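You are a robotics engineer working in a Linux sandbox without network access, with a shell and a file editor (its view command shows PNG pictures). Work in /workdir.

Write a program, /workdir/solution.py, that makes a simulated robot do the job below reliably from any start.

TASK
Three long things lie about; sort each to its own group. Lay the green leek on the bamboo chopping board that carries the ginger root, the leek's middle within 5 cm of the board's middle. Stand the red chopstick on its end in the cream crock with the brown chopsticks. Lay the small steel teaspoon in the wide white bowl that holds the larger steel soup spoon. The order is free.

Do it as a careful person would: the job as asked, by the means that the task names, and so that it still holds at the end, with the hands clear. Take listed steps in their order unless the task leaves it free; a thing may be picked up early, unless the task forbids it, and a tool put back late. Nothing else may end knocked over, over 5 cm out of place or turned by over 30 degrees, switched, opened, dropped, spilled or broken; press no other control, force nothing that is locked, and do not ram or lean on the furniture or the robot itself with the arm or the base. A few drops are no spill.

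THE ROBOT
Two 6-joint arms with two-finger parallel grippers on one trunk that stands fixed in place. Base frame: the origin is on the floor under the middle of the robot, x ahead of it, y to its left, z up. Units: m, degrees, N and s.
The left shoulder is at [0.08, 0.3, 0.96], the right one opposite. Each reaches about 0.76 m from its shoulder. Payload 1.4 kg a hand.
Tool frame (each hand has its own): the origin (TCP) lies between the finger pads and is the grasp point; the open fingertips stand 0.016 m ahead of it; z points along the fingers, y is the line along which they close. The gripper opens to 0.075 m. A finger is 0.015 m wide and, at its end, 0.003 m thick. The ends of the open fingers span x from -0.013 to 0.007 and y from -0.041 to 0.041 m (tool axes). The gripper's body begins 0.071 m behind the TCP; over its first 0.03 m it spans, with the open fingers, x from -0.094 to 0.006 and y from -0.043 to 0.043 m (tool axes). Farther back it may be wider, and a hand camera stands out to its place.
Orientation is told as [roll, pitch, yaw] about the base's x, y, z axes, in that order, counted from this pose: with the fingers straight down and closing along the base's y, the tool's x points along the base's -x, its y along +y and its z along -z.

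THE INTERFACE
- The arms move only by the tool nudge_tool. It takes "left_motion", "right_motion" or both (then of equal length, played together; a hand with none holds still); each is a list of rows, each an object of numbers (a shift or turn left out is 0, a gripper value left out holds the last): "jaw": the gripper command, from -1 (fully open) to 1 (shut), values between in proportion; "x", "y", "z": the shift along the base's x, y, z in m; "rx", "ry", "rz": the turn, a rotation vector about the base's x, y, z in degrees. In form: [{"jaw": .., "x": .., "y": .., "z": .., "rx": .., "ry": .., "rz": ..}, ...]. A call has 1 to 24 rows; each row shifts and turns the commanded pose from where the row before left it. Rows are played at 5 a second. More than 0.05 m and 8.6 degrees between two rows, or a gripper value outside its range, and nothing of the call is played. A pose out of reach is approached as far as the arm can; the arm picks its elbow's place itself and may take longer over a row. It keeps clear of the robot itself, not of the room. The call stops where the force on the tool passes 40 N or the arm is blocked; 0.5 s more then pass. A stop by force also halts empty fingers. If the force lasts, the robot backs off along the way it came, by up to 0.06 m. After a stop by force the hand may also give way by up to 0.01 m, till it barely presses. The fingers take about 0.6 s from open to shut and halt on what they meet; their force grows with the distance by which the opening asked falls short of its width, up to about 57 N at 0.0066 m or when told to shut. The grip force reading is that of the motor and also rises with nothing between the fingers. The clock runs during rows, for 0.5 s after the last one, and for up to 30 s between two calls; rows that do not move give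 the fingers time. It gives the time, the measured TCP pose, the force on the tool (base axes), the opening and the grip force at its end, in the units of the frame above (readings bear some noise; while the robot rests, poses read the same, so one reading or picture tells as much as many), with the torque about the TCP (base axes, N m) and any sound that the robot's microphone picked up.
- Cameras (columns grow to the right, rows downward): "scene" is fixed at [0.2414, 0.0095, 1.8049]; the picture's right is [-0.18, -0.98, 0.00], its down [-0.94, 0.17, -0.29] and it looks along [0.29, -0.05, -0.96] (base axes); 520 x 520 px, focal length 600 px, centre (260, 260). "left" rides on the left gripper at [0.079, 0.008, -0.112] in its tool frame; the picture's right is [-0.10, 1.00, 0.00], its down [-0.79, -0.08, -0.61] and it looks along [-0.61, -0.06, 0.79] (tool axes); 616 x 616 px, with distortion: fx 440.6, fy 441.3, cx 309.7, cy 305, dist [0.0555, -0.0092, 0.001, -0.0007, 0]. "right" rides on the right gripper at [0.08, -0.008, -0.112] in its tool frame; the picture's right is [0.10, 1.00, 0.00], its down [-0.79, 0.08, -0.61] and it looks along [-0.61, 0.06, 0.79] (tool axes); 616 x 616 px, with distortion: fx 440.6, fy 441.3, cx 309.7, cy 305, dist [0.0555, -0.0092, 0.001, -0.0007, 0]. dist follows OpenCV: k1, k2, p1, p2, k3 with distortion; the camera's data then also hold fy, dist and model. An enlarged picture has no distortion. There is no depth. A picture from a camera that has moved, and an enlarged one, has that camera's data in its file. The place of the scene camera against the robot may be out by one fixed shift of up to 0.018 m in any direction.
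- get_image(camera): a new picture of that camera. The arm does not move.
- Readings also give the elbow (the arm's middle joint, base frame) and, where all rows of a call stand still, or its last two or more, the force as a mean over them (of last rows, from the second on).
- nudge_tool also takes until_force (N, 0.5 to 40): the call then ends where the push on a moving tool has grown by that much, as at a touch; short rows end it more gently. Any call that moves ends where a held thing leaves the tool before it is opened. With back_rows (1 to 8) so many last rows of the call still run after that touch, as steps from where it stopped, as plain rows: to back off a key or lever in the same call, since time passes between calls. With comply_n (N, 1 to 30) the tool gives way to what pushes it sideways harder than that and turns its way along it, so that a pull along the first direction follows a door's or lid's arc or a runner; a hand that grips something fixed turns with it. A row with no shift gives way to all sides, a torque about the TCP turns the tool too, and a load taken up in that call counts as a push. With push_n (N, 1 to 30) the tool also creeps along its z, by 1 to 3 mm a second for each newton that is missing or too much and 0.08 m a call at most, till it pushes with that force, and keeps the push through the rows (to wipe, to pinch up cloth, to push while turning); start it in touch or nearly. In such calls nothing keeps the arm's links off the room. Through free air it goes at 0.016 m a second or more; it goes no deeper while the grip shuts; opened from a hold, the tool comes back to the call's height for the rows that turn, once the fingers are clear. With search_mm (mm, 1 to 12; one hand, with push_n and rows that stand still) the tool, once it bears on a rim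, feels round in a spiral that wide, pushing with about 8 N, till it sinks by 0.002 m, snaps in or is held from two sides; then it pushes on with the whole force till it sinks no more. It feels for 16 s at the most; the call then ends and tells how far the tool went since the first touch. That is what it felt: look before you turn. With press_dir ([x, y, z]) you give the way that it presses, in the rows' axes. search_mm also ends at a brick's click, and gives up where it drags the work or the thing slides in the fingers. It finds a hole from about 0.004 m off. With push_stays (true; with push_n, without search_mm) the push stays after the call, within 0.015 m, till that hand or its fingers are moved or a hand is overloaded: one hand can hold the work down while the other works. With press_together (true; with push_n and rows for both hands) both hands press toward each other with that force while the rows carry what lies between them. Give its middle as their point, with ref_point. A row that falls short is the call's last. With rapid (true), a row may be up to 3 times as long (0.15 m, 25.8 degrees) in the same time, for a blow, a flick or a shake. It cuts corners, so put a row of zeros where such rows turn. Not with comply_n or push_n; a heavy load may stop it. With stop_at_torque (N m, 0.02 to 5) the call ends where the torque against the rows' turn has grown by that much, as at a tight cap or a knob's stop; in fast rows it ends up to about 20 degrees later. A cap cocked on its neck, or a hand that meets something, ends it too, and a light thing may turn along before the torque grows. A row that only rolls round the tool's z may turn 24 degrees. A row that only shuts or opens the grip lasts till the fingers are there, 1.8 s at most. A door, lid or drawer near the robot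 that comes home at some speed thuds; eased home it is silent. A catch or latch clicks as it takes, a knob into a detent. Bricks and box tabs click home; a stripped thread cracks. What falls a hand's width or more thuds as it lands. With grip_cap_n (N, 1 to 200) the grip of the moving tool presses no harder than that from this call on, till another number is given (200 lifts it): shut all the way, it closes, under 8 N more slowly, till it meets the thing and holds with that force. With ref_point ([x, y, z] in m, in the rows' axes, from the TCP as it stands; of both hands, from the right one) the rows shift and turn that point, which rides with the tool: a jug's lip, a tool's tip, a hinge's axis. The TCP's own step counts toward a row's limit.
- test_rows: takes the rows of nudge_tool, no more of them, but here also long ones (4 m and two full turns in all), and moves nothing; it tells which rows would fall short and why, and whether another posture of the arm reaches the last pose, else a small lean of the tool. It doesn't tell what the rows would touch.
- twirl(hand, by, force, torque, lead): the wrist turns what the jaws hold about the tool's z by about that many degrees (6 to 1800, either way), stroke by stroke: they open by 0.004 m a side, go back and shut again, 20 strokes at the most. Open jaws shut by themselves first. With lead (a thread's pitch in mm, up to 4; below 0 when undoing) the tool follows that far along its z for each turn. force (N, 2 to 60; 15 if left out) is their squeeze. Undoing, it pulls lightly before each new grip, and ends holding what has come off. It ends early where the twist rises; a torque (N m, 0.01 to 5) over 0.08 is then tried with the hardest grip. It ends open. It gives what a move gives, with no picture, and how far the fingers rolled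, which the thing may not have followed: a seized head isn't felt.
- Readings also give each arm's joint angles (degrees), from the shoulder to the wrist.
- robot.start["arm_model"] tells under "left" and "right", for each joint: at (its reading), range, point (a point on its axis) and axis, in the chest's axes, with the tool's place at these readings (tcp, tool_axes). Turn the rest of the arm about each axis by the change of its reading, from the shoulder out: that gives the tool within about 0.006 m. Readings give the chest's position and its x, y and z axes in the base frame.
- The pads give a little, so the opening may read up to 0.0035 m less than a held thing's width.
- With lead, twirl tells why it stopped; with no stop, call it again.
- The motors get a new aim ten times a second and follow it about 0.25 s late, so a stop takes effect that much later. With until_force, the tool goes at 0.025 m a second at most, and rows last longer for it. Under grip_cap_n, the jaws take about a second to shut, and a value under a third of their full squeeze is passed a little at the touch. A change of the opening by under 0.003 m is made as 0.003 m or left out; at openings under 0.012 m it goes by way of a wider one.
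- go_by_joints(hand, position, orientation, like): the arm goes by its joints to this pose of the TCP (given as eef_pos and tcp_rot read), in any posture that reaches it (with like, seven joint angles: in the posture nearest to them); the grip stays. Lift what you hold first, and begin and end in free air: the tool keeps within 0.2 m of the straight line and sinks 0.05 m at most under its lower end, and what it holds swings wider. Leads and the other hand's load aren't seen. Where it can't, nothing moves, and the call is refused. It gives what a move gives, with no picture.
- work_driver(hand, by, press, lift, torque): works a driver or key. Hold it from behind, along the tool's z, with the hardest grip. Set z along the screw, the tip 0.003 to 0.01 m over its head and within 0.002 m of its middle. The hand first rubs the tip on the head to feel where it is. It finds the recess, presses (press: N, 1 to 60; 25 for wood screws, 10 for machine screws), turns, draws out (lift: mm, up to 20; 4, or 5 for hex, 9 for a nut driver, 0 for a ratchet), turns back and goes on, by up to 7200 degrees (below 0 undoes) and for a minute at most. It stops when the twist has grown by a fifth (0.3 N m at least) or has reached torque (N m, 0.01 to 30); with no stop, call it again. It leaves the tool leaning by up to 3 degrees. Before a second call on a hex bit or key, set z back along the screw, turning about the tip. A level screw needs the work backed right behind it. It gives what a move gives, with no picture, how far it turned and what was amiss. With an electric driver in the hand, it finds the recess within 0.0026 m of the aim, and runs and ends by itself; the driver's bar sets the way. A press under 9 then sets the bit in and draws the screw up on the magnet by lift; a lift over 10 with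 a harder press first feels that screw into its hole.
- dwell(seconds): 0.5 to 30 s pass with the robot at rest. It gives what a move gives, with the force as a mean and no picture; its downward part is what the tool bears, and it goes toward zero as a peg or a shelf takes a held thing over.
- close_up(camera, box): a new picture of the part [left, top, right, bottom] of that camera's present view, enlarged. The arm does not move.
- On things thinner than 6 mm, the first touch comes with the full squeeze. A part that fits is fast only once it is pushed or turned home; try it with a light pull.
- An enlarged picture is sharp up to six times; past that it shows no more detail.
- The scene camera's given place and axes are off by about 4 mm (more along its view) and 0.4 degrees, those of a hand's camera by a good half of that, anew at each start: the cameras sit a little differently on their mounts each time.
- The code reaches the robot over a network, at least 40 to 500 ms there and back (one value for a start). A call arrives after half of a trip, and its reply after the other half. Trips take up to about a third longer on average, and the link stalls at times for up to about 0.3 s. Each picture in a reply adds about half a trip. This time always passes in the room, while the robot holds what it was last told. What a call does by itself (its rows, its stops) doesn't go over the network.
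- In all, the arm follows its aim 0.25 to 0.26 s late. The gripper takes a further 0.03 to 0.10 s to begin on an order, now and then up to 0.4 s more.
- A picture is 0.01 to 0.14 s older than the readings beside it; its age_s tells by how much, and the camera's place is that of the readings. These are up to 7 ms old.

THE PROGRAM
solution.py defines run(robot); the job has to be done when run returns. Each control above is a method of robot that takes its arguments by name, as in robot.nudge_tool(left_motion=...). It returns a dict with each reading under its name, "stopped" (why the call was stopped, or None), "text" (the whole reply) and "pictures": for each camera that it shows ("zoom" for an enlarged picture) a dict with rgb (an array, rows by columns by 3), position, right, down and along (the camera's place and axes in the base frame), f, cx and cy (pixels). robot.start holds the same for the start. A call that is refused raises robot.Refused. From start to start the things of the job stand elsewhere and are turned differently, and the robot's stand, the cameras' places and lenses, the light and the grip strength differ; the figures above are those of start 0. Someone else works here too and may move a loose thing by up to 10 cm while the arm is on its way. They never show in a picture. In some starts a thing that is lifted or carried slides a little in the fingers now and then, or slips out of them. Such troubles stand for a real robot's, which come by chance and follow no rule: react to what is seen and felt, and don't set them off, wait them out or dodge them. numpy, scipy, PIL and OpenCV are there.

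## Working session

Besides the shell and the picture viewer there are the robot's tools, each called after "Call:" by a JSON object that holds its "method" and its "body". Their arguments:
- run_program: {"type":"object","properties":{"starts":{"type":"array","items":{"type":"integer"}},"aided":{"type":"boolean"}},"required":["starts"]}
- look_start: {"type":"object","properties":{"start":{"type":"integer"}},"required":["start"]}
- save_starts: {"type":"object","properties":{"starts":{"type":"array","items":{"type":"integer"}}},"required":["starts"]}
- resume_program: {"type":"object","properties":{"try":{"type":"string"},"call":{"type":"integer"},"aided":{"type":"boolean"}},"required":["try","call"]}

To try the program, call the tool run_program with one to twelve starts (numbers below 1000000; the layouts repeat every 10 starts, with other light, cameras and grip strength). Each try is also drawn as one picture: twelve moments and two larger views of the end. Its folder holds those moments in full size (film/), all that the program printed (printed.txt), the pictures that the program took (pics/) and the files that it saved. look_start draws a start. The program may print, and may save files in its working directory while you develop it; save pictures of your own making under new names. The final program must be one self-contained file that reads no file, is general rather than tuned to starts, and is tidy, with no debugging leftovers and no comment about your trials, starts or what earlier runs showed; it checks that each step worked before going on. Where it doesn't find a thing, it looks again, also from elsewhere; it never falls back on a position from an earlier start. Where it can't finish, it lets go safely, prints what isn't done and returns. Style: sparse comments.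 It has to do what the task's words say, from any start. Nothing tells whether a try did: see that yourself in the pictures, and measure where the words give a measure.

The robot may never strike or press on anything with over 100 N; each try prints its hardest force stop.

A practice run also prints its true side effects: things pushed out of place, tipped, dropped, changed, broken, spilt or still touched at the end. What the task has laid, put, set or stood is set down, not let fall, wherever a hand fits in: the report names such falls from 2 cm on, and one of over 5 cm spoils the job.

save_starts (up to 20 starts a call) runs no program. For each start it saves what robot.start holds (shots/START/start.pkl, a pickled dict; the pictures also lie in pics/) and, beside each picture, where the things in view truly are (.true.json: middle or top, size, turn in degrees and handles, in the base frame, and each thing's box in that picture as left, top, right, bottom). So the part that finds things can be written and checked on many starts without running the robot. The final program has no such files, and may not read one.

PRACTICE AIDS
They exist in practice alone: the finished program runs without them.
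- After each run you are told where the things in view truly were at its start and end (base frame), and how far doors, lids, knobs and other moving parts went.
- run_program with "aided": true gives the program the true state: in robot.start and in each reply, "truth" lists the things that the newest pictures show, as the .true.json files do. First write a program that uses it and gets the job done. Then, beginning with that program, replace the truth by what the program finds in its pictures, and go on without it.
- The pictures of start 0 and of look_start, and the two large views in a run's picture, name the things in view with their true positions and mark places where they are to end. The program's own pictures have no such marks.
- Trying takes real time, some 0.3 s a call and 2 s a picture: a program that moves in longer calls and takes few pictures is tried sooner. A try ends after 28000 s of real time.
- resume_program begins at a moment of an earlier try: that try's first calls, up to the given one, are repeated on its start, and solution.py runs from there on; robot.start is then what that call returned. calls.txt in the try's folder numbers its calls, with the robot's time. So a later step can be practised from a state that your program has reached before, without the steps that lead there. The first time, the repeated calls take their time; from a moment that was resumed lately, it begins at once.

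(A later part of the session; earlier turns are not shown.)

```bash
cd /workdir/dev && ls && wc -l p*.py sol.py && cat p0_base.py p1*.py
```

```text
build.sh
cache.pkl
cache.py
cam.py
data.py
dev.sh
exp1.py
exp2.py
exp3.py
fake.py
fit0.py
harness.py
kin.py
lg.sh
loc0.py
loc_004_start0.pkl
loc_004_start3.pkl
mine.pkl
mine.py
mine2.py
old
p0_base.py
p1_find.py
p2_grain.py
p3_arm.py
p4_room.py
p5_move.py
p6_job.py
picks.py
pre.sh
prelude.py
rv.py
show0.py
show1.py
show2.py
show3.py
sol.py
sol_old.py
summ.py
t1.py
t2.py
t3.py
tbody.py
tcol.py
tfind.py
tfr.py
tging.py
tloc.py
tmoved.py
tmoved2.py
tnear.py
tnote.py
tprof.py
tsp.py
v1.py
   199 p0_base.py
   203 p1_find.py
    67 p2_grain.py
   109 p3_arm.py
    70 p4_room.py
   155 p5_move.py
   526 p6_job.py
    10 picks.py
    25 prelude.py
  1329 sol.py
  2693 total
"""Sorts three long things: the teaspoon into the bowl, the chopstick into the crock, the leek onto the board.

All places are kept in the frame of the scene camera. A hand finds its true pose in that frame by matching
the counter's grain in its own picture with the grain in the scene picture.
"""
import collections
import copy
import itertools
import math

import cv2
import numpy as np
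from scipy import fft, linalg
from scipy.spatial import cKDTree
from scipy.spatial.transform import Rotation

COUNTER = 0.80
MM = 0.001
TRIES = 8
ROUNDS = 3 * TRIES + 4


class Trouble(Exception):
    """A step did not work; the scene has to be looked at anew."""


class Moved(Trouble):
    """A thing is no longer where it was seen."""


# ---------------------------------------------------------------- poses

def turn(axis, angle):
    angle = np.asarray(angle, float)
    i, j = (axis + 1) % 3, (axis + 2) % 3
    T = np.broadcast_to(np.eye(4), angle.shape + (4, 4)).copy()
    T[..., i, i] = T[..., j, j] = np.cos(angle)
    T[..., j, i] = np.sin(angle)
    T[..., i, j] = -np.sin(angle)
    return T


def shift(x=0.0, y=0.0, z=0.0):
    v = np.stack(np.broadcast_arrays(x, y, z), -1)
    T = np.broadcast_to(np.eye(4), v.shape[:-1] + (4, 4)).copy()
    T[..., :3, 3] = v
    return T


def apply(T, points):
    return np.asarray(points, float) @ np.swapaxes(T[..., :3, :3], -1, -2) + T[..., None, :3, 3]


def nudged(T, step):
    """T after a shift and a turn about its own origin, both in base axes."""
    step = np.asarray(step, float)
    out = np.broadcast_to(T, np.broadcast_shapes(T.shape, step.shape[:-1] + (4, 4))).copy()
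    spin = Rotation.from_rotvec(step[..., 3:].reshape(-1, 3)).as_matrix().reshape(step.shape[:-1] + (3, 3))
    out[..., :3, :3] = spin @ out[..., :3, :3]
    out[..., :3, 3] += step[..., :3]
    return out


def step_between(A, B):
    spin = Rotation.from_matrix(B[:3, :3] @ A[:3, :3].T).as_rotvec()
    return np.r_[B[:3, 3] - A[:3, 3], spin]


def lying(x, y, z, heading):
    return shift(x, y, z) @ turn(2, heading)


def heading_of(T):
    return math.atan2(T[1, 0], T[0, 0])


def options(*values):
    return [v.ravel() for v in np.meshgrid(*[np.asarray(v, float) for v in values], indexing="ij")]


def norm(v):
    return np.linalg.norm(v, axis=-1)


def bearing(start, end):
    return math.atan2(end[1] - start[1], end[0] - start[0])


inverse = np.linalg.inv
DOWN = turn(1, math.pi)
CUBE = np.stack(options(*[(-1, 1)] * 3), 1)


# ---------------------------------------------------------------- pictures

def blur(image, sigma):
    return cv2.GaussianBlur(image, (0, 0), sigma)


def disc(radius):
    return cv2.getStructuringElement(cv2.MORPH_ELLIPSE, (2 * radius + 1, 2 * radius + 1))


def grow(mask, radius):
    return cv2.dilate(mask.astype(np.uint8), disc(radius)) > 0


class View:
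    """A picture with its camera; `pose` has the picture's right, down and along as its axes."""

    def __init__(self, picture):
        self.rgb = np.asarray(picture["rgb"], np.float32)
        axes = np.array([picture["right"], picture["down"], picture["along"]], float).T
        self.pose = shift(*picture["position"])
        self.pose[:3, :3] = Rotation.from_matrix(axes).as_matrix()
        self.K = np.array([[picture["f"], 0, picture["cx"] - 0.5],
                           [0, picture.get("fy", picture["f"]), picture["cy"] - 0.5], [0, 0, 1.0]])
        self.dist = np.array(picture.get("dist", np.zeros(5)), float)
        self.open = np.ones(self.rgb.shape[:2], np.uint8)

    def pixels(self, points):
        d = (np.asarray(points, float) - self.pose[:3, 3]) @ self.pose[:3, :3]
        depth = np.maximum(d[..., 2], MM)
        x, y = d[..., 0] / depth, d[..., 1] / depth
        if self.dist.any():
            k1, k2, p1, p2 = self.dist[:4]
            r2 = np.minimum(x * x + y * y, 1.5)
            gain = 1 + k1 * r2 + k2 * r2 * r2
            x, y = (x * gain + 2 * p1 * x * y + p2 * (r2 + 2 * x * x),
                    y * gain + 2 * p2 * x * y + p1 * (r2 + 2 * y * y))
        return np.stack([x * self.K[0, 0] + self.K[0, 2], y * self.K[1, 1] + self.K[1, 2]], -1)

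    def sample(self, points):
        """The colours at a 2-D array of points, and which of the points are in sight."""
        uv = np.clip(self.pixels(points), -9, 9999).astype(np.float32)
        colour = cv2.remap(self.rgb, uv, None, cv2.INTER_LINEAR, borderMode=cv2.BORDER_REPLICATE)
        return colour, cv2.remap(self.open, uv, None, cv2.INTER_NEAREST) > 0

    def hide(self, points):
        hull = cv2.convexHull(np.clip(self.pixels(points), -5000, 5000).astype(np.int32))
        cv2.fillConvexPoly(self.open, hull, 0)

    def hide_balls(self, balls):
        self.hide((balls[:, None, :3] + balls[:, None, 3:] * CUBE).reshape(-1, 3))

    def balance(self):
        """Takes out the colour cast; most of what a camera sees here is grey."""
        px = self.rgb[::4, ::4].reshape(-1, 3)
        px = px[(px.min(1) > 35) & (px.max(1) < 245)]
        gain = np.ones(3, np.float32)
        for limit in (0.3, 0.15):
            even = px * gain
            grey = px[np.ptp(even, axis=1) < limit * even.max(1)]
            if len(grey) > 200:
                gain = np.median(grey.mean(1, keepdims=True) / grey, axis=0)
        self.rgb = self.rgb * gain
        return self


class Sheet:
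    """A view redrawn on a plane: rows run along the plane's x, columns along its y."""

    def __init__(self, view, plane, size, cell=MM):
        self.plane, self.cell = plane, cell
        self.middle = np.round(np.array(size) / cell / 2)
        i, j = np.indices((2 * self.middle + 1).astype(int))
        self.points = self.place(i, j)
        self.rgb, self.seen = view.sample(self.points)

    def place(self, i, j):
        i, j = np.asarray(i, float)[..., None], np.asarray(j, float)[..., None]
        along = (i - self.middle[0]) * self.plane[:3, 0] + (j - self.middle[1]) * self.plane[:3, 1]
        return self.plane[:3, 3] + self.cell * along

    def pose(self, i, j, angle):
        return self.plane @ lying((i - self.middle[0]) * self.cell, (j - self.middle[1]) * self.cell, 0, angle)

    def grey(self):
        return np.log(self.rgb.mean(2) + 20)

    def hsv(self):
        hue, sat, val = cv2.split(cv2.cvtColor(blur(self.rgb, 0.7) / 255, cv2.COLOR_RGB2HSV))
        return (hue + 60) % 360 - 60, sat, val


def stitch(whole, tiles, zoom):
    """One sharp view out of enlarged parts, each brought to the exposure of the whole picture."""
    view = View(whole)
    view.K[:2] *= zoom
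    view.K[:2, 2] += (zoom - 1) / 2
    view.rgb = cv2.resize(view.rgb, None, fx=zoom, fy=zoom, interpolation=cv2.INTER_LINEAR)
    view.open = np.ones(view.rgb.shape[:2], np.uint8)
    for tile in map(View, tiles):
        warp = (view.K @ inverse(tile.K))[:2]
        size = view.open.shape[::-1]
        part = cv2.warpAffine(tile.rgb, warp, size, borderMode=cv2.BORDER_REPLICATE)
        inside = cv2.warpAffine(tile.open, warp, size, flags=cv2.INTER_NEAREST) > 0
        view.rgb[inside] = part[inside] * (view.rgb[inside].mean(0) / part[inside].mean(0))
    return view.balance()


# ---------------------------------------------------------------- finding things

def ramp(value, low, high):
    return np.clip((value - low) / (high - low), 0, 1).astype(np.float32)


def edges(sheet):
    """Edge directions as complex numbers of twice their angle, so that light and dark sides count alike."""
    grey = blur(sheet.grey(), 0.4)
    z = ((cv2.Sobel(grey, -1, 0, 1) + 1j * cv2.Sobel(grey, -1, 1, 0)) / 8) ** 2
    return -(blur(z.real, 1.1) + 1j * blur(z.imag, 1.1)) / (blur(np.abs(z), 1.3) + 0.02 ** 2)


def glitter(sheet):
    """Reflections in steel are finer than the counter's grain."""
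    grey = sheet.grey()
    return ramp(blur(np.abs(blur(grey, 0.5) - blur(grey, 1.0)), 3), 0.006, 0.015)


def warm_grey(sheet):
    r, g, b = cv2.split(blur(sheet.rgb, 3))
    warmth = (r - b) / (g + 20)
    return ramp(warmth, -0.04, 0.05) * ramp(warmth, 0.3, 0.2)


def red(sheet):
    r, g, b = cv2.split(blur(sheet.rgb, 0.6))
    return ramp((r - g - 0.8 * np.abs(g - b)) / (r + 20), 0.03, 0.25)


def green(sheet):
    hue, sat, _ = sheet.hsv()
    return ramp(sat, 0.2, 0.35) * ((hue > 62) & (hue < 150))


def brown(sheet):
    hue, sat, _ = sheet.hsv()
    return ramp(sat, 0.25, 0.4) * ((hue > 15) & (hue < 50))


def brown_lines(sheet):
    return cv2.morphologyEx(brown(sheet), cv2.MORPH_TOPHAT, disc(6))


def lumps(sheet):
    grey = blur(sheet.grey(), 1)
    return ramp(blur(np.maximum(blur(grey, 6) - grey, 0), 3), 0.01, 0.06) * brown(sheet)


def pale(sheet):
    _, sat, val = sheet.hsv()
    return ramp(val, 0.3, 0.55) * ramp(sat, 0.35, 0.2)


def span(low, high, step=2 * MM):
    return np.arange(low, high + step / 2, step)


def trace(corners, weight=1.0):
    """Marks along a line of complex corners: their places, weights and doubled directions."""
    run = np.r_[0, np.cumsum(np.abs(np.diff(corners)))]
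    z = np.interp(span(0, run[-1]), run, corners)
    along = np.gradient(z).astype(complex)
    return np.stack([z, np.full(len(z), weight), (along / np.abs(along)) ** 2])


def stripes(start, end, offsets, weight=1.0):
    return np.hstack([trace([start + 1j * y, end + 1j * y], weight) for y in offsets])


def mirrored(*half):
    return np.hstack([trace(half), trace(np.conj(half))])


def ring(radius, weight=1.0, x=0.0):
    return trace(x + radius * np.exp(1j * np.linspace(0, 2 * math.pi, 90)), weight)


def frame(a, b, weight=1.0):
    return trace([a + 1j * b, -a + 1j * b, -a - 1j * b, a - 1j * b, a + 1j * b], weight)


class Kind:
    """The looks of a thing. A cue is a feature and the marks where it should show; all cues have to agree."""

    def __init__(self, name, *cues, height, enough, turns=range(0, 360, 3), cell=MM):
        self.name, self.height, self.enough, self.turns, self.cell = name, COUNTER + height, enough, turns, cell
        self.cues = [(feature, np.hstack(marks)) for feature, *marks in cues]
        self.radius = max(np.abs(marks[0]).max() for _, marks in self.cues)

    def marks(self, angle, cell):
        spin = np.exp(1j * np.asarray(angle))[..., None]
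        for feature, (z, weight, direction) in self.cues:
            weight = weight.real / np.maximum(weight.real, 0).sum()
            wanted = direction * spin ** 2 if feature is edges else 1 + 0j
            yield feature, z * spin / cell, weight * np.conj(wanted), np.maximum(weight, 0)

    def scan(self, fields, count):
        """The most likely places in a whole sheet, roughly."""
        k = round(2 * MM / self.cell)
        shape = next(iter(fields.values()))[::k, ::k].shape[:2]
        size = [fft.next_fast_len(n + int(self.radius / self.cell / k) + 2) for n in shape]
        spectra = {f: fft.fft2(blur(v, 0.35 * k)[::k, ::k, :2] @ np.array([1, 1j], np.complex64), size)
                   for f, v in fields.items()}
        best, angles = np.zeros(shape), np.zeros(shape)
        for angle in np.radians(self.turns):
            score = 1.0
            for feature, z, factor, _ in self.marks(angle, k * self.cell):
                kernel = np.zeros(size, np.complex64)
                np.add.at(kernel, (-np.round(z.real).astype(int), -np.round(z.imag).astype(int)), factor)
                value = fft.ifft2(spectra[feature] * fft.fft2(kernel)).real
                score = score * np.maximum(value[:shape[0], :shape[1]], 0.01)
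            angles[score > best] = angle
            best = np.maximum(best, score)
        for _ in range(count):
            i, j = np.unravel_index(best.argmax(), shape)
            yield k * i, k * j, angles[i, j]
            best[max(i - 5, 0):i + 6, max(j - 5, 0):j + 6] = 0

    def scores(self, fields, i, j, angle, least):
        """How well the thing fits at each of these places, judged by the part that is in sight."""
        total, count = 0.0, 0.0
        for feature, z, factor, share in self.marks(angle, self.cell):
            at = np.stack([j[:, None] + z.imag, i[:, None] + z.real], -1).astype(np.float32)
            found = cv2.remap(fields[feature], at, None, cv2.INTER_LINEAR)
            value = ((found[..., 0] + 1j * found[..., 1]) * factor).real.sum(1)
            sight = np.maximum((found[..., 2] * share).sum(1), least)
            total, count = total + sight * np.log(np.maximum(value / np.maximum(sight, 0.1), 0.01)), count + sight
        return np.exp(total / count)

    def fit(self, view, plane, size=None):
        """The best pose on a plane and its score: within `size`, or else close to the plane's own pose."""
        sheet = Sheet(view, plane, size or [2 * self.radius + 0.03] * 2, self.cell)
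        seen = ~grow(~sheet.seen, 2)
        fields = {feature: feature(sheet) * seen for feature, _ in self.cues}
        fields = {f: np.dstack([v.real, v.imag, seen]).astype(np.float32) for f, v in fields.items()}
        results = []
        for place in self.scan(fields, 8) if size else [(*sheet.middle, 0.0)]:
            for reach in (4 * MM if size else 6 * MM, 1.5 * MM, 0.4 * MM):
                steps = np.linspace(-reach, reach, 9)
                turns = steps / self.radius if len(self.turns) > 1 else np.zeros(1)
                tried = options(place[0] + steps / self.cell, place[1] + steps / self.cell, place[2] + turns)
                score = self.scores(fields, *tried, 0.85 if size else 0.005)
                if not size:
                    score = score * (1 - 4 * self.cell * np.hypot(*(tried[:2] - sheet.middle[:, None])))
                place = [v[score.argmax()] for v in tried]
            results.append((score.max(), place))
        score, place = max(results, key=lambda result: result[0])
        return sheet.pose(*place), score

    def find(self, view, plane, size=None):
        pose, score = self.fit(view, plane, size)
        return pose if score > self.enough else None


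SCOOP = (0.022 + 0.003j, 0.027 + 0.0065j, 0.035 + 0.0115j, 0.042 + 0.0135j, 0.049 + 0.014j, 0.057 + 0.0125j,
         0.064 + 0.009j, 0.069 + 0.004j, 0.07)
IN_SCOOP = np.hstack([stripes(0.034, 0.06, [-0.008, -0.004, 0, 0.004, 0.008]),
                      stripes(0.026, 0.07, [-0.021, 0.021], -0.6), stripes(0.076, 0.09, [-0.008, 0, 0.008], -0.6)])
TEASPOON = Kind(
    "teaspoon",
    (edges, mirrored(0.018 + 0.002j, 0.0023j, -0.05 + 0.0036j, -0.066 + 0.004j),
     stripes(-0.066, 0.018, [-0.009, 0.009], -0.5), stripes(-0.095, -0.074, [-0.003, 0.003], -1)),
    (edges, mirrored(*SCOOP), mirrored(*SCOOP[5:]), stripes(0.03, 0.064, [-0.019, 0.019], -0.5)),
    (glitter, IN_SCOOP), (warm_grey, IN_SCOOP), height=0.007, enough=0.5, cell=0.5 * MM)
SOUP_SPOON = Kind(
    "soup spoon",
    (edges, mirrored(0.040 + 0.0028j, 0.0035j, -0.06 + 0.005j, -0.083 + 0.0052j, -0.088 + 0.002j)),
    (edges, ring(0.0235, x=0.065)), height=0.088, enough=0.4)
CHOPSTICK = Kind(
    "red chopstick",
    (red, stripes(-0.119, 0.119, [0]), stripes(-0.119, 0.119, [-0.007, 0.007], -0.6),
     stripes(-0.136, -0.122, [0], -2), stripes(0.122, 0.136, [0], -2)), height=0.003, enough=0.5,
    turns=range(0, 360, 2))
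LEEK = Kind(
    "leek",
    (green, stripes(0.0, 0.21, [-0.007, 0.007]), stripes(0.0, 0.12, [-0.016, 0.016], -1),
     stripes(0.19, 0.216, [-0.016, 0.016]), stripes(0.22, 0.24, [-0.016, 0, 0.016], -1)),
    (pale, stripes(-0.21, -0.08, [-0.004, 0.004]), stripes(-0.21, -0.08, [-0.016, 0.016], -0.2)),
    height=0.029, enough=0.65)
BOARD = Kind(
    "chopping board",
    (brown, frame(0.164, 0.112), frame(0.155, 0.103), frame(0.13, 0.08), frame(0.171, 0.119, -1),
     frame(0.179, 0.127, -1)), height=0.018, enough=0.45)
BOWL = Kind(
    "white bowl",
    (edges, ring(0.095), ring(0.086, -0.4), ring(0.078, -0.4), ring(0.103, -0.4)),
    (pale, ring(0.09), ring(0.08), ring(0.07), ring(0.06), ring(0.102, -1)), height=0.085, enough=0.55, turns=[0])
CROCK = Kind(
    "crock",
    (edges, ring(0.0495), ring(0.0425)),
    (pale, ring(0.046), ring(0.038, -0.3)),
    (brown_lines, ring(0.035), ring(0.045), ring(0.055)), height=0.13, enough=0.27, turns=[0])
GINGER = Kind(
    "ginger root",
    (lumps, ring(0.008), ring(0.018), ring(0.026)), height=0.029, enough=0.15, turns=[0])
BROWN_STICKS = "brown chopsticks"
CHOPSTICK_END = Kind(
    "chopstick's end",
    (red, stripes(0.001, 0.11, [0]), stripes(0.0, 0.11, [-0.007, 0.007], -0.5), stripes(-0.016, -0.002, [0], -2)),
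    height=0, enough=0.45, turns=range(-50, 51, 2))
```

```bash
cd /workdir/dev && cat p2*.py p3*.py p4*.py
```

```text
# ---------------------------------------------------------------- a hand's true pose

def grain(view):
    """The counter's grain as a view shows it, and where it shows."""
    sheet = Sheet(view, shift(0.6, 0, COUNTER), (0.8, 1.3))
    steep = view.pose[2, 3] - COUNTER > 0.3 * norm(sheet.points - view.pose[:3, 3])
    usable = (sheet.seen & steep & ~grow(blur(sheet.hsv()[1], 2) > 0.35, 2)).astype(np.float32)

    def mean(image, sigma):
        return blur(image * usable, sigma) / (blur(usable, sigma) + 1e-3)

    detail = mean(sheet.grey(), 1) - mean(sheet.grey(), 4)
    return sheet, detail / np.sqrt(mean(detail ** 2, 8) + 0.02 ** 2) * usable, usable


def match_grain(view, ground, reach, half):
    """Points of the counter, and the pixels where the view shows them."""
    sheet, texture, usable = grain(view)
    rim = half + reach
    ii, jj = np.nonzero(cv2.blur(usable, (2 * half + 1,) * 2)[rim:-rim, rim:-rim] > 0.75)
    stride = max(7, int(math.sqrt(len(ii) / 450)))
    chosen = (ii % stride == 0) & (jj % stride == 0)
    pairs = []
    for i, j in zip(ii[chosen] + rim, jj[chosen] + rim):
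        fit = cv2.matchTemplate(ground[i - rim:i + rim + 1, j - rim:j + rim + 1],
                                texture[i - half:i + half + 1, j - half:j + half + 1], cv2.TM_CCOEFF_NORMED)
        _, top, _, (b, a) = cv2.minMaxLoc(fit)
        if top > (0.35 if reach > 10 else 0.55) and 0 < min(a, b) and max(a, b) < 2 * reach:
            before, after = fit[[a - 1, a], [b, b - 1]], fit[[a + 1, a], [b, b + 1]]
            fine = (before - after) / (2 * (before + after - 2 * top) - 1e-6)
            pairs.append([i, j, i + a - reach + fine[0], j + b - reach + fine[1]])
    if len(pairs) < 12:
        return None
    pairs = np.array(pairs)
    _, agree = cv2.findHomography(pairs[:, :2], pairs[:, 2:], cv2.RANSAC, 2.5 if reach > 10 else 0.8)
    if agree is None or agree.sum() < 12:
        return None
    pairs = pairs[agree[:, 0] > 0]
    return sheet.place(*pairs[:, 2:].T), view.pixels(sheet.place(*pairs[:, :2].T))


def locate(view, tool, ground, doubt):
    """The tool's pose that makes the view fit the grain, its covariance and the points that were matched."""
    view, mount = copy.copy(view), inverse(tool) @ view.pose
    step, hold = np.zeros(6), inverse(doubt)

    def pixels(points, at):
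        view.pose = nudged(tool, at) @ mount
        return view.pixels(points).ravel()

    for reach, half in (45, 20), (6, 14), (3, 12):
        view.pose = nudged(tool, step) @ mount
        found = match_grain(view, ground, reach, half)
        if found is None:
            continue
        points, seen = found
        trust = min(1, 25 / len(points)) / (1.5 if reach > 10 else 0.4) ** 2
        for _ in range(4):
            now = pixels(points, step)
            slope = np.stack([pixels(points, step + d) - now for d in 1e-5 * np.eye(6)], 1) / 1e-5
            firmness = trust * slope.T @ slope + hold
            step = step + np.linalg.solve(firmness, trust * slope.T @ (seen.ravel() - now) - hold @ step)
    if found is None or np.std(seen.ravel() - now) > 1 or step @ hold @ step > 12:
        return None
    return nudged(tool, step), inverse(firmness), points


# ---------------------------------------------------------------- the arms

UPPER, FORE, WRIST, STRAIGHT = 0.264, 0.252, 0.074, math.radians(13.8)
HAND = shift(0.044, 0, 0.166)
TRUNK = 0.267
TIP = 0.016
WIDEST = 0.075
EMPTY = 0.0007
LOWEST = np.radians([-140, -88, 30, -88, -88, -118])
HIGHEST = np.radians([140, 118, 175, 88, 88, 118])


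def upright(x, y, z, heading=0.0, tilt=0.0):
    """A tool pose with the fingers down, tilted forward and turned by so many degrees."""
    return lying(x, y, z, math.radians(heading)) @ turn(1, -math.radians(tilt)) @ DOWN


class Body:
    """An arm's geometry, and what it has learned about the error of its readings."""

    def __init__(self, start, side):
        points = np.array(start["arm_model"][side]["point"]) + start["chest position"]
        self.base = np.array([*points[0, :2], points[1, 2]])
        self.fixes = []
        self.pull = None

    def frames(self, q):
        q = np.moveaxis(q, -1, 0)
        parts = (shift(*self.base) @ turn(2, q[0]), shift(0.02) @ turn(1, q[1]),
                 shift(z=UPPER) @ turn(1, q[2] - STRAIGHT), shift(z=FORE) @ turn(1, q[3] + STRAIGHT),
                 shift(z=WRIST) @ turn(0, q[4]), turn(2, q[5]), HAND)
        return list(itertools.accumulate(parts, np.matmul))

    def joints(self, read):
        x, y, z = np.moveaxis((read @ inverse(HAND))[..., :3, 3] - self.base, -1, 0)
        swing = np.arctan2(y, x)
        M = turn(2, -swing) @ read
        pitch = np.arctan2(M[..., 0, 2], M[..., 2, 2]) % (2 * math.pi)
        out, up = np.hypot(x, y) - 0.02 - WRIST * np.sin(pitch), z - WRIST * np.cos(pitch)
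        cosine = (out ** 2 + up ** 2 - UPPER ** 2 - FORE ** 2) / (2 * UPPER * FORE)
        bend = np.arccos(np.clip(cosine, -1, 1))
        shoulder = np.arctan2(out, up) - np.arctan2(FORE * np.sin(bend), UPPER + FORE * np.cos(bend))
        return np.stack([swing, shoulder, bend + STRAIGHT, pitch - shoulder - bend - STRAIGHT,
                         np.arcsin(np.clip(-M[..., 1, 2], -1, 1)), np.arctan2(M[..., 1, 0], M[..., 1, 1])], -1)

    def sources(self, q):
        """How errors of the joints, and errors that are fixed, would move the tool."""
        *links, tool = self.frames(q)
        tcp = tool[:, :3, 3]

        def turning(axis, point):
            axis = np.broadcast_to(axis, tcp.shape)
            return np.concatenate([np.cross(axis, tcp - point), axis], 1)

        def sliding(way):
            return np.concatenate([np.broadcast_to(way, tcp.shape), 0 * tcp], 1)

        joints = [turning(F[:, :3, k], F[:, :3, 3]) for F, k in zip(links, (2, 1, 1, 1, 0, 2))]
        middle = np.array([0.5, 0, COUNTER])
        fixed = [0.03 * j for j in joints] + [0.04 * j * j[:, 2:3] for j in joints[1:4]]
        fixed += [sliding(way) for way in np.diag([0.012, 0.012, 0.004])] + [sliding(0.015 * (tcp - middle))]
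        fixed += [0.007 * turning(axis, middle) for axis in np.eye(3)]
        fixed += [0.003 * sliding(tool[:, :3, k]) for k in range(3)]
        fixed += [0.005 * turning(tool[:, :3, k], tcp) for k in range(3)]
        return np.stack(joints, -1), np.stack(fixed, -1)

    def covariance(self, qa, age_a, qb, age_b):
        (ja, fa), (jb, fb) = self.sources(qa), self.sources(qb)
        apart = norm(qa[:, None] - qb) ** 2
        like = 0.005 ** 2 * np.exp(-apart / 0.8) + 0.002 ** 2 * np.exp(-apart / 0.1 - np.abs(age_a[:, None] - age_b))
        both = (np.einsum("aip,bjp->aibj", fa, fb, optimize=True)
                + np.einsum("aip,bjp->aibj", ja, jb, optimize=True) * like[:, None, :, None])
        return both.reshape(6 * len(qa), 6 * len(qb))

    def learn(self, read, true, doubt):
        self.fixes.append((self.joints(read), step_between(read, true), doubt))
        q, errors, doubts = (np.array(v) for v in zip(*self.fixes))
        age = np.arange(len(q))[::-1]
        noise = linalg.block_diag(*(doubts + np.diag([0.0004] * 3 + [0.0005] * 3) ** 2))
        self.pull = q, age, np.linalg.solve(self.covariance(q, age, q, age) + noise, errors.ravel())

    def error(self, read):
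        if self.pull is None:
            return np.zeros(read.shape[:-2] + (6,))
        q = self.joints(read)
        flat = q.reshape(-1, 6)
        return (self.covariance(flat, np.zeros(len(flat)), *self.pull[:2]) @ self.pull[2]).reshape(q.shape)

    def true(self, read):
        return nudged(read, self.error(read))

    def reading(self, true):
        return nudged(true, -self.error(nudged(true, -self.error(true))))

    def slack(self, true):
        """How far the joints are from their limits at these poses; none is left with the wrist at the trunk."""
        read = self.reading(true)
        q, wrist = self.joints(read), (read @ inverse(HAND))[..., :3, 3]
        return np.minimum(q - LOWEST, HIGHEST - q).min(-1) * (wrist[..., 0] > TRUNK)


def hand_outline(width):
    """The corners of the fingers and of the gripper's body, for masking them in the hand's own picture."""
    rows = ((0.018, -0.009, 0.005), (-0.024, -0.04, 0.019), (-0.06, -0.075, 0.03))
    parts = [[(x, side * (width / 2 + y), z) for z, back, thick in rows for x in (back, 0.009) for y in (-0.002, thick)]
             for side in (-1, 1)]
    return parts + [list(itertools.product((-0.1, 0.008), (-0.15, 0.15), (-0.075, -0.053)))]


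# ---------------------------------------------------------------- keeping clear

def rod(a, b, step=4 * MM):
    return np.linspace(a, b, int(norm(np.subtract(a, b)) / step) + 2)


def flat(marks, z=0.0):
    return np.stack(np.broadcast_arrays(marks[0].real, marks[0].imag, z), -1)[::2]


def lathe(*profile):
    return np.vstack([flat(ring(r), z) for a, b in zip(profile, profile[1:]) for r, z in rod(a, b)])


BOWL_WALL = ((0.004, -0.076), (0.031, -0.076), (0.049, -0.064), (0.064, -0.044), (0.0775, -0.024), (0.0935, -0.001))

# Each shape is a cloud of balls of one radius, in the thing's own frame.
SHAPES = {
    TEASPOON: (np.vstack([rod((-0.068, 0, -0.003), (0.018, 0, 0.003)), rod((0.035, 0, -0.004), (0.06, 0, -0.004)),
                          flat(mirrored(*SCOOP), 0.002) * (0.96, 0.8, 1)]), 0.003),
    SOUP_SPOON: (np.vstack([rod((-0.083, 0, -0.003), (0.04, 0, 0.005)), flat(ring(0.017, x=0.065), 0.004),
                            rod((0.05, 0, -0.003), (0.08, 0, -0.003))]), 0.007),
    CHOPSTICK: (rod((-0.117, 0, 0), (0.117, 0, 0)), 0.003),
    LEEK: (np.vstack([rod((-0.207, 0, 0), (0.15, 0, 0))] + [rod((0.15, 0, 0), (0.21, y, 0)) for y in (-0.011, 0.011)]),
           0.0115),
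    BOARD: (np.vstack([flat(stripes(-0.164, 0.164, span(-0.112, 0.112, 4 * MM)), -0.003),
                       flat(frame(0.164, 0.112), -0.012)]), 0.003),
    GINGER: (np.vstack([flat(ring(0.024)), flat(ring(0.01))]), 0.011),
    BOWL: (lathe(*BOWL_WALL), 0.002),
    CROCK: (lathe((0.047, -0.127), (0.047, -0.001)), 0.004),
    BROWN_STICKS: (lathe((0.04, 0.0), (0.068, 0.115), (0.01, 0.115)), 0.004),
}


def hand_balls(width):
    """Balls (x, y, z, radius) that cover a hand with its wrist and camera."""
    balls = []
    for depth in (0.002, 0.007, 0.013, 0.02, 0.028, 0.037, 0.046, 0.056):
        radius = 0.002 + 0.16 * depth
        back = np.interp(depth, (0, 0.025, 0.04, 0.05, 0.058), (0.007, 0.022, 0.038, 0.058, 0.098))
        for x in np.linspace(radius - back, 0.007 - radius, int((back + 0.007) / radius / 1.7) + 1):
            balls += [(x, side * (width / 2 + radius), TIP - depth, radius) for side in (-1, 1)]
    balls += [(x, y, -0.072, 0.02) for x in (-0.077, -0.055, -0.033, -0.011) for y in (-0.028, 0, 0.028)]
    balls += [(-0.044, 0, z, 0.034) for z in (-0.1, -0.135, -0.17, -0.2)] + [(-0.044, 0, -0.24, 0.045)]
    return np.array(balls + [(x, 0, -0.112, 0.016) for x in (0.01, 0.035, 0.06)] + [(0.082, 0, -0.116, 0.03)])


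def thing_balls(kind, pose=np.eye(4)):
    points, radius = SHAPES[kind]
    return np.c_[apply(pose, points), np.full(len(points), radius)]


class Room:
    FAR = 0.08

    def __init__(self, clouds):
        self.clouds = [(cKDTree(balls[:, :3]), balls[0, 3]) for balls in clouds]

    def gap(self, poses, balls, grounded=0.007):
        """The free space round the balls at each pose; those up to the radius `grounded` may meet the counter."""
        centres = apply(poses, balls[:, :3])
        gaps = np.full(centres.shape[:-1], self.FAR)
        for tree, radius in self.clouds:
            close = ((centres > tree.mins - self.FAR) & (centres < tree.maxes + self.FAR)).all(-1)
            distance = tree.query(centres[close], distance_upper_bound=self.FAR)[0] - radius
            gaps[close] = np.minimum(gaps[close], distance)
        gaps = np.minimum(gaps, np.where(balls[:, 3] > grounded, centres[..., 2] - COUNTER, self.FAR))
        return (gaps - balls[:, 3]).min(-1)
```

```bash
cd /workdir/dev && cat p5*.py; sed -n 1,260p p6_job.py
```

```text
# ---------------------------------------------------------------- moving

FRICTION = np.radians([0.22, 0.68, 0.48, 0.38, 0.36, 0.26])


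class Arm(Body):
    """Moves one arm to true poses. `read` is the pose as the robot reads it, `aim` the joint angles asked for.

    A joint stays put while its aim is within `band` of it, so the aim has to lead it by that much.
    """

    def __init__(self, robot, side):
        super().__init__(robot.start, side)
        self.robot, self.side, self.sign = robot, side, 1 if side == "left" else -1
        self.take(robot.start)
        self.start_afresh()
        self.mount = inverse(self.read) @ View(robot.start["pictures"][side]).pose
        self.home = upright(0.22, 0.55 * self.sign, 1.0, 45 * self.sign, 10)
        self.way_back = shift(z=0.05) @ self.read
        self.load = self.hold = self.taken_from = None
        self.counter = []

    @property
    def pose(self):
        return self.true(self.read)

    def take(self, reply):
        self.read = shift(*reply[self.side + "_eef_pos"])
        self.read[:3, :3] = Rotation.from_euler("xyz", reply[self.side + "_tcp_rot"], degrees=True).as_matrix()
        self.read = self.read @ DOWN
        self.width = reply[self.side + "_grip_width"]

    def start_afresh(self):
        self.aim, self.band = self.joints(self.read), np.array([-FRICTION, FRICTION])

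    def balls(self):
        hand = hand_balls(self.width)
        return np.vstack([hand, thing_balls(self.load, self.hold)]) if self.load else hand

    def limbs(self):
        """Rows of balls in the base frame that cover the upper arm, the forearm and the hand."""
        shoulder, elbow, wrist = (F[:3, 3] for F in self.frames(self.joints(self.read))[1:4])
        parts = rod(shoulder, elbow), rod(elbow, wrist), apply(self.pose, hand_balls(self.width)[:, :3])
        return [np.c_[points, np.full(len(points), radius)] for points, radius in zip(parts, (0.05, 0.05, 0.035))]

    def look(self, ground):
        """A picture from the hand, with the camera in its true place."""
        view = View(self.robot.get_image(camera=self.side)["pictures"][self.side])
        self.read = view.pose @ inverse(self.mount)
        for part in hand_outline(self.width):
            view.hide(apply(self.read, part))
        view.balance().pose = self.pose @ self.mount
        found = locate(view, self.pose, ground, np.diag([0.02] * 3 + [0.07] * 3) ** 2)
        if found:
            self.learn(self.read, *found[:2])
            self.counter.extend(found[2])
        view.pose = self.pose @ self.mount
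        return view

    def send(self, aims, jaw=None, **limits):
        """Plays a row for each aim and one more that stands still."""
        poses = self.frames(np.array([self.aim, *aims, aims[-1]]))[-1]
        steps = [step_between(a, b) * np.repeat([1, 180 / math.pi], 3) for a, b in zip(poses, poses[1:])]
        rows = [dict(zip(("x", "y", "z", "rx", "ry", "rz"), step.tolist())) for step in steps]
        if jaw is not None:
            rows[0]["jaw"] = jaw
        reply = self.robot.nudge_tool(**{self.side + "_motion": rows}, **limits)
        self.take(reply)
        self.aim = aims[-1]
        if reply["stopped"] or "out of reach" in reply["text"]:
            self.start_afresh()
        if reply["stopped"]:
            self.take(self.robot.dwell(seconds=1))
        if self.load and self.width < EMPTY:
            name, self.load = self.load.name, None
            raise Trouble(f"the {name} slipped out of the fingers")
        if reply["stopped"]:
            raise Trouble(f"the {self.side} arm was stopped: {reply['stopped']}")

    def follow(self, path, pace, free=True):
        """Eases along the joint angles path(0..1). A move through free air also corrects the band."""
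        probe = self.frames(path(np.linspace(0, 1, 21)))[-1]
        steps = np.array([step_between(a, b) for a, b in zip(probe, probe[1:])])
        rows = 20 * max(norm(steps[:, :3]).max() / pace, norm(steps[:, 3:]).max() / min(5 * pace, 0.11))
        calls = int(rows / 19) + 1
        count = int(rows / calls) + 4
        speed = np.minimum(np.arange(count), np.arange(count)[::-1]).clip(0, 2.5) + 0.5
        for call in range(calls):
            q = path((call + np.r_[0, np.cumsum(speed)] / speed.sum()) / calls)
            leads = [self.aim - q[0]]
            for step in np.diff(q, axis=0):
                leads.append(np.clip(leads[-1] + 10 * step, *self.band))
            self.send((q + leads)[1:])
        if free:
            driven = leads[-1] == self.band
            self.band += (q[-1] - self.joints(self.read)) * (0.4 * driven + 0.4 * driven.any(0))

    def line(self, goal, pace=0.02, within=np.inf, free=True):
        for _ in range(3):
            start = self.read
            step = step_between(start, self.reading(goal))
            self.follow(lambda s: self.joints(nudged(start, s[:, None] * step)), pace, free)
            if norm(self.pose[:3, 3] - goal[:3, 3]) < within:
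                return

    def touch(self, goal):
        self.line(goal, 0.006, free=False)

    def travel(self, goal, room):
        """Goes by the joints, in as high an arc as is needed to stay clear."""
        q0, q1 = self.joints(self.read), self.joints(self.reading(goal))

        def arc(lift):
            def path(s):
                q = q0 + s[:, None] * (q1 - q0)
                q[:, 1] -= lift * (1 - (2 * s - 1) ** 4)
                return q
            return path

        lifts = np.array([0, 0.06, 0.12, 0.2, 0.3, 0.42, 0.6])
        ways = np.array([self.frames(arc(lift)(np.linspace(0, 1, 41)))[-1] for lift in lifts])
        gaps = room.gap(self.true(ways), self.balls(), grounded=0)
        least = np.minimum(gaps.min(1), min(0.03, gaps[0, 0] - 0.002, gaps[0, -1] - 0.002))
        if least.max() < min(0.004, gaps[0, 0] - 0.003):
            raise Trouble(f"no free way for the {self.side} arm")
        self.way_back = None
        self.follow(arc(lifts[np.argmax(least - 0.03 * lifts)]), 0.025 if self.load else 0.035)

    def hover(self, goal, room):
        """Travels to a pose from which the hand will go in among things, and to which it has to come back."""
        self.travel(goal, room)
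        self.way_back = goal

    def withdraw(self):
        goal, self.way_back = self.way_back, None
        if goal is not None:
            self.line(goal)

    def open(self, width):
        self.load = None
        self.send([self.aim] * 2, jaw=max(-1.0, 1 - 2 * width / WIDEST))

    def shut(self, force):
        self.send([self.aim] * 3, jaw=1.0, grip_cap_n=force)

    def merit(self, room, poses, balls, least=0.003):
        """Rates candidates, each a column of poses to pass, by free space and joint travel left."""
        slack = self.slack(poses).min(0)
        gap = np.where(slack > 0.04, Room.FAR, -np.inf)
        for row in poses:
            alive = gap > least
            gap[alive] = np.minimum(gap[alive], room.gap(row[alive], balls))
        return np.where(gap > least, 0.02 * np.tanh(gap / 0.012) + 0.04 * np.minimum(slack, 0.15), -np.inf)


# ---------------------------------------------------------------- the job

Handling = collections.namedtuple("Handling", "lie stem opening hover press force")
HANDLING = {
    TEASPOON: Handling(lie=0.007, stem=(-0.06, 0.01), opening=0.024, hover=0.09, press=0.005, force=30),
    CHOPSTICK: Handling(lie=0.003, stem=(-0.098, 0.098), opening=0.024, hover=0.07, press=0.005, force=30),
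    LEEK: Handling(lie=0.0113, stem=(-0.015, 0.015), opening=0.04, hover=0.05, press=0.001, force=16),
}
OVER_BOWL, OVER_CROCK, OVER_BOARD = 0.08, 0.145, 0.03


def grips(kind, alongs, flips, tilts, leans):
    """Tool poses in a thing's frame with the open fingertips down on what it lies on, and their awkwardness."""
    how = HANDLING[kind]
    along, flip, tilt, lean = options(alongs, *map(np.radians, (flips, tilts, leans)))
    G = shift(along) @ turn(2, flip) @ turn(0, lean) @ turn(1, -tilt) @ DOWN
    depth = how.lie - 0.0065 * np.abs(G[:, 2, 0]) - (how.opening / 2 + 0.002) * np.abs(G[:, 2, 1])
    G = G @ shift(z=-TIP + depth / -G[:, 2, 2])
    return G, 0.03 * tilt ** 2 + 0.05 * lean ** 2


def squared(hold):
    """A thing's pose in the hand once the fingers have centred it and lined it up."""
    side = 1 if hold[0, 0] < 0 else -1
    pitch = math.atan2(side * hold[2, 0], -side * hold[0, 0])
    return shift(hold[0, 3], 0, hold[2, 3]) @ turn(1, pitch) @ DOWN @ turn(2, 0 if side > 0 else math.pi)


def raised(poses, *heights):
    return np.stack([shift(z=h) @ poses for h in heights])


def backed(tools, height):
    """Tool poses moved up so that a thing stays midway between the fingers and their flat side sweeps nothing."""
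    up = np.minimum(tools[..., 2, :3] * (1, 0, 1), 0)
    return tools @ shift(*np.moveaxis(height * up / norm(up)[..., None] ** 2, -1, 0))


def best_first(scores, count):
    return [k for k in np.argsort(-scores)[:count] if np.isfinite(scores[k])]


def choose(plans, complaint):
    """The best of some tuples that each begin with their merit."""
    plans = [plan for plan in plans if np.isfinite(plan[0])]
    if not plans:
        raise Trouble(complaint)
    return max(plans, key=lambda plan: plan[0])[1:]


class Job:
    def __init__(self, robot):
        self.robot = robot
        self.arms = [Arm(robot, "left"), Arm(robot, "right")]
        self.at, self.doubted = {}, {}
        self.ground = None
        self.in_bowl = self.stood = self.laid = False

    # ------------------------------------------------------------ looking

    def other(self, arm):
        return self.arms[arm is self.arms[0]]

    def room(self, arm, *without):
        things = [thing_balls(kind, pose) for kind, pose in self.at.items() if kind not in without]
        return Room(things + self.other(arm).limbs())

    def supported(self, points):
        """How far inside the counter these places are, as far as the hands have seen it."""
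        seen = np.array([p[:2] for arm in self.arms for p in arm.counter], np.float32)
        if len(seen) < 3:
            return np.full(len(points), np.inf)
        hull = cv2.convexHull(seen)
        return np.array([cv2.pointPolygonTest(hull, (float(x), float(y)), True) for x, y, _ in points])

    def park(self):
        for arm in self.arms:
            arm.withdraw()
        for arm in sorted(self.arms, key=lambda a: -a.read[2, 3]):
            if norm(arm.pose[:3, 3] - arm.home[:3, 3]) > 0.05:
                arm.travel(arm.home, self.room(arm))

    @staticmethod
    def lookouts(arm):
        return [upright(x, y * arm.sign, 1.01, heading * arm.sign, 15)
                for x, y, heading in ((0.32, 0.3, -25), (0.36, 0.1, -15), (0.4, 0.35, 0))]

    def get_bearings(self):
        """Lets each hand look at the counter, so that its arm learns where it truly is."""
        for arm in self.arms:
            for pose in self.lookouts(arm):
                if len(arm.fixes) < 2:
                    arm.travel(pose, self.room(arm))
                    arm.look(self.ground)
            self.park()

    def survey(self):
        self.park()
        whole = self.robot.get_image(camera="scene")["pictures"]["scene"]
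        height, width = np.shape(whole["rgb"])[:2]
        boxes = [[width * j // 3, height * i // 3, width * (j + 1) // 3, height * (i + 1) // 3]
                 for i in range(3) for j in range(3)]
        tiles = [self.robot.close_up(camera="scene", box=box)["pictures"]["zoom"] for box in boxes]
        view = stitch(whole, tiles, 3)
        self.ground = grain(view)[1]
        self.at, self.in_bowl = {}, False
        self.note(view)

    def glance(self):
        """A quick picture from the scene camera, with the arms masked."""
        view = View(self.robot.get_image(camera="scene")["pictures"]["scene"]).balance()
        for arm in self.arms:
            for limb in arm.limbs():
                view.hide_balls(limb)
        return view

    def masked(self, view, *kinds):
        rest = copy.copy(view)
        rest.open = view.open.copy()
        for kind in set(kinds) & set(self.at):
            rest.hide_balls(thing_balls(kind, self.at[kind]))
        return rest

    def note(self, view):
        """Adds what a view shows to the things that have been found."""
        def add(kind, *masks, within=None, size=None):
            if kind in self.at or any(arm.load is kind for arm in self.arms) or within and within not in self.at:
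                return
            plane = lying(0.55, 0, kind.height, 0)
            if within:
                plane = lying(*self.at[within][:2, 3], kind.height, heading_of(self.at[within]))
            pose = kind.find(self.masked(view, *masks), plane, size or (0.7, 1.1))
            if pose is not None and (kind is not TEASPOON or self.supported([pose[:3, 3]])[0] > -0.008):
                self.at[kind] = pose

        known = set(self.at)
        for kind in BOWL, CROCK, LEEK:
            add(kind)
        if CROCK in self.at:
            self.at[BROWN_STICKS] = self.at[CROCK]
        add(BOARD, LEEK)
        add(CHOPSTICK, BOWL, CROCK, BROWN_STICKS)
        add(GINGER, LEEK, within=BOARD, size=(0.32, 0.22))
        add(SOUP_SPOON, within=BOWL, size=(0.2, 0.2))
        self.in_bowl = self.in_bowl or self.sees_second_spoon(view)
        if not self.in_bowl:
            add(TEASPOON, BOWL, CROCK, LEEK, CHOPSTICK)
        for kind in set(HANDLING) & set(self.at) - known:
            self.at[kind] = kind.fit(self.masked(view, BOWL), self.rested(kind))[0]

    def rested(self, kind):
        """The pose of a long thing at the height and slope that it has if it lies on the board."""
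        pose, ends = self.at[kind], SHAPES[kind][0][:, 0]
        points = rod((ends.min(), 0, 0), (ends.max(), 0, 0))
        under = np.zeros(len(points))
        if BOARD in self.at:
            inside = np.abs(apply(inverse(self.at[BOARD]) @ pose, points)[:, :2]) - SHAPES[kind][1] * 0.6
            under[(inside < (0.1665, 0.1145)).all(1)] = BOARD.height - COUNTER
        slopes = np.linspace(-0.25, 0.25, 101)
        heights = (under - slopes[:, None] * points[:, 0]).max(1) + MM * np.abs(slopes)
        k = heights.argmin()
        return lying(*pose[:2, 3], COUNTER + HANDLING[kind].lie + heights[k], heading_of(pose)) @ turn(1, -slopes[k])

    def search_posts(self):
        """Arms and poses to look from: first under the bowl's rim, then over the whole counter."""
        for heading in (-80, -40, -120, 45, 90) if BOWL in self.at else ():
            post = lying(*self.at[BOWL][:2, 3], 0.94, math.radians(heading)) @ upright(-0.15, 0, 0, tilt=23)
            merits = [arm.merit(self.room(arm), post[None, None], hand_balls(WIDEST))[0] for arm in self.arms]
            for k in best_first(np.where([not arm.load for arm in self.arms], merits, -np.inf), 1):
                yield self.arms[k], post
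        for posts in zip(*map(self.lookouts, self.arms)):
            yield from ((arm, post) for arm, post in zip(self.arms, posts) if not arm.load)

    def need(self, *kinds):
        """Looks from the hands for whichever of these the scene camera did not show."""
        posts = self.search_posts()
        while missing := [kind.name for kind in kinds if kind not in self.at]:
            arm, post = next(posts, (None, None))
            if arm is None:
                raise Trouble("cannot find the " + " or the ".join(missing))
            arm.open(WIDEST)
            arm.travel(post, self.room(arm))
            self.note(arm.look(self.ground))
            self.park()

    def check(self, kind, view):
        """Makes sure that a thing is still there, unless a new survey has already settled that doubt."""
        pose, score = kind.fit(self.masked(view, BOWL) if kind in HANDLING else view, self.at[kind])
        if score > 0.8 * kind.enough and (kind in HANDLING or norm(pose[:2, 3] - self.at[kind][:2, 3]) < 0.0078):
            return pose
        before, self.doubted[kind] = self.doubted.get(kind), self.at[kind]
        if before is None or norm(before[:2, 3] - self.at[kind][:2, 3]) > 0.004:
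            raise Moved(f"the {kind.name} is not where it was")
        return self.at[kind]

    # ------------------------------------------------------------ taking and letting go

    def rate_grips(self, arm, kind, tools):
        how = HANDLING[kind]
        poses = np.stack([backed(tools, height) for height in (0, how.hover, 0.03)])
        return arm.merit(self.room(arm, kind), poses, hand_balls(how.opening + 0.002), least=-0.002)

    def rate_lifting(self, arm, kind, poses, G):
        """For each pose of a thing, the merit of each grip for lifting it straight up."""
        rated = self.rate_grips(arm, kind, (poses[:, None] @ G).reshape(-1, 4, 4))
        above = self.room(arm, kind).gap(raised(poses, *span(0.012, 0.09, 0.013)), thing_balls(kind))
        return np.where(above.min(0)[:, None] > 0.006, rated.reshape(len(poses), len(G)), -np.inf)

    def pick(self, arm, kind, grip):
        how = HANDLING[kind]
        arm.open(how.opening)
        arm.hover(backed(self.at[kind] @ grip, how.hover), self.room(arm))
        for height in 0.03, 0.008:
            # The hand seldom sees both ends, so it only corrects the place across the thing.
            seen = self.check(kind, arm.look(self.ground))
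            self.at[kind] = seen @ shift((inverse(seen) @ self.at[kind])[0, 3])
            arm.line(backed(self.at[kind] @ grip, height), 0.015, within=0.1 * height + 0.001)
        goal = self.at[kind] @ grip
        arm.touch(shift(z=-how.press - (how.opening / 2 - SHAPES[kind][1]) * abs(goal[2, 1])) @ goal)
        arm.shut(how.force)
        if not EMPTY < arm.width < 2 * SHAPES[kind][1] + 0.006:
            arm.open(how.opening)
            raise Trouble(f"the fingers missed the {kind.name}")
        arm.look(self.ground)
        arm.load, arm.hold, arm.taken_from = kind, squared(inverse(arm.pose) @ self.at.pop(kind)), arm.pose

    def lift(self, arm, height, toward=(0, 0)):
        """Lifts the load, slantwise if something hangs over it."""
        x, y = options(*[span(-0.04, 0.04, 0.01)] * 2)
        ways = np.stack([shift(s * x, s * y, s * height) @ arm.pose for s in np.linspace(0.2, 1, 5)])
        merit = arm.merit(self.room(arm), ways, arm.balls(), least=-0.01)
        merit = merit - 0.15 * np.hypot(x - toward[0], y - toward[1])
        goal, = choose(zip(merit, ways[-1]), f"no way to lift the {arm.load.name}")
        arm.line(goal, 0.012, within=0.008)

    def deliver(self, arm, target, put):
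        """Calls put(arm), and looks anew with the load in hand if the target has been moved."""
        for _ in range(3):
            try:
                return put(arm)
            except Moved as moved:
                print(moved)
                self.survey()
                self.need(target)
        raise Trouble(f"the {target.name} does not stay where it is")

    def set_down(self, arm, tool, press=0.0):
        arm.line(shift(z=0.012) @ tool, 0.015, within=0.002)
        arm.touch(shift(z=-press) @ tool)
        arm.open(arm.width + 0.016)

    def put_back(self):
        """Lays down what a hand still holds, at or near the place that it came from."""
        for arm in self.arms:
            if arm.load:
                arm.withdraw()
                x, y = options(*[span(-0.1, 0.1, 0.02)] * 2)
                tools = shift(x, y) @ arm.taken_from
```

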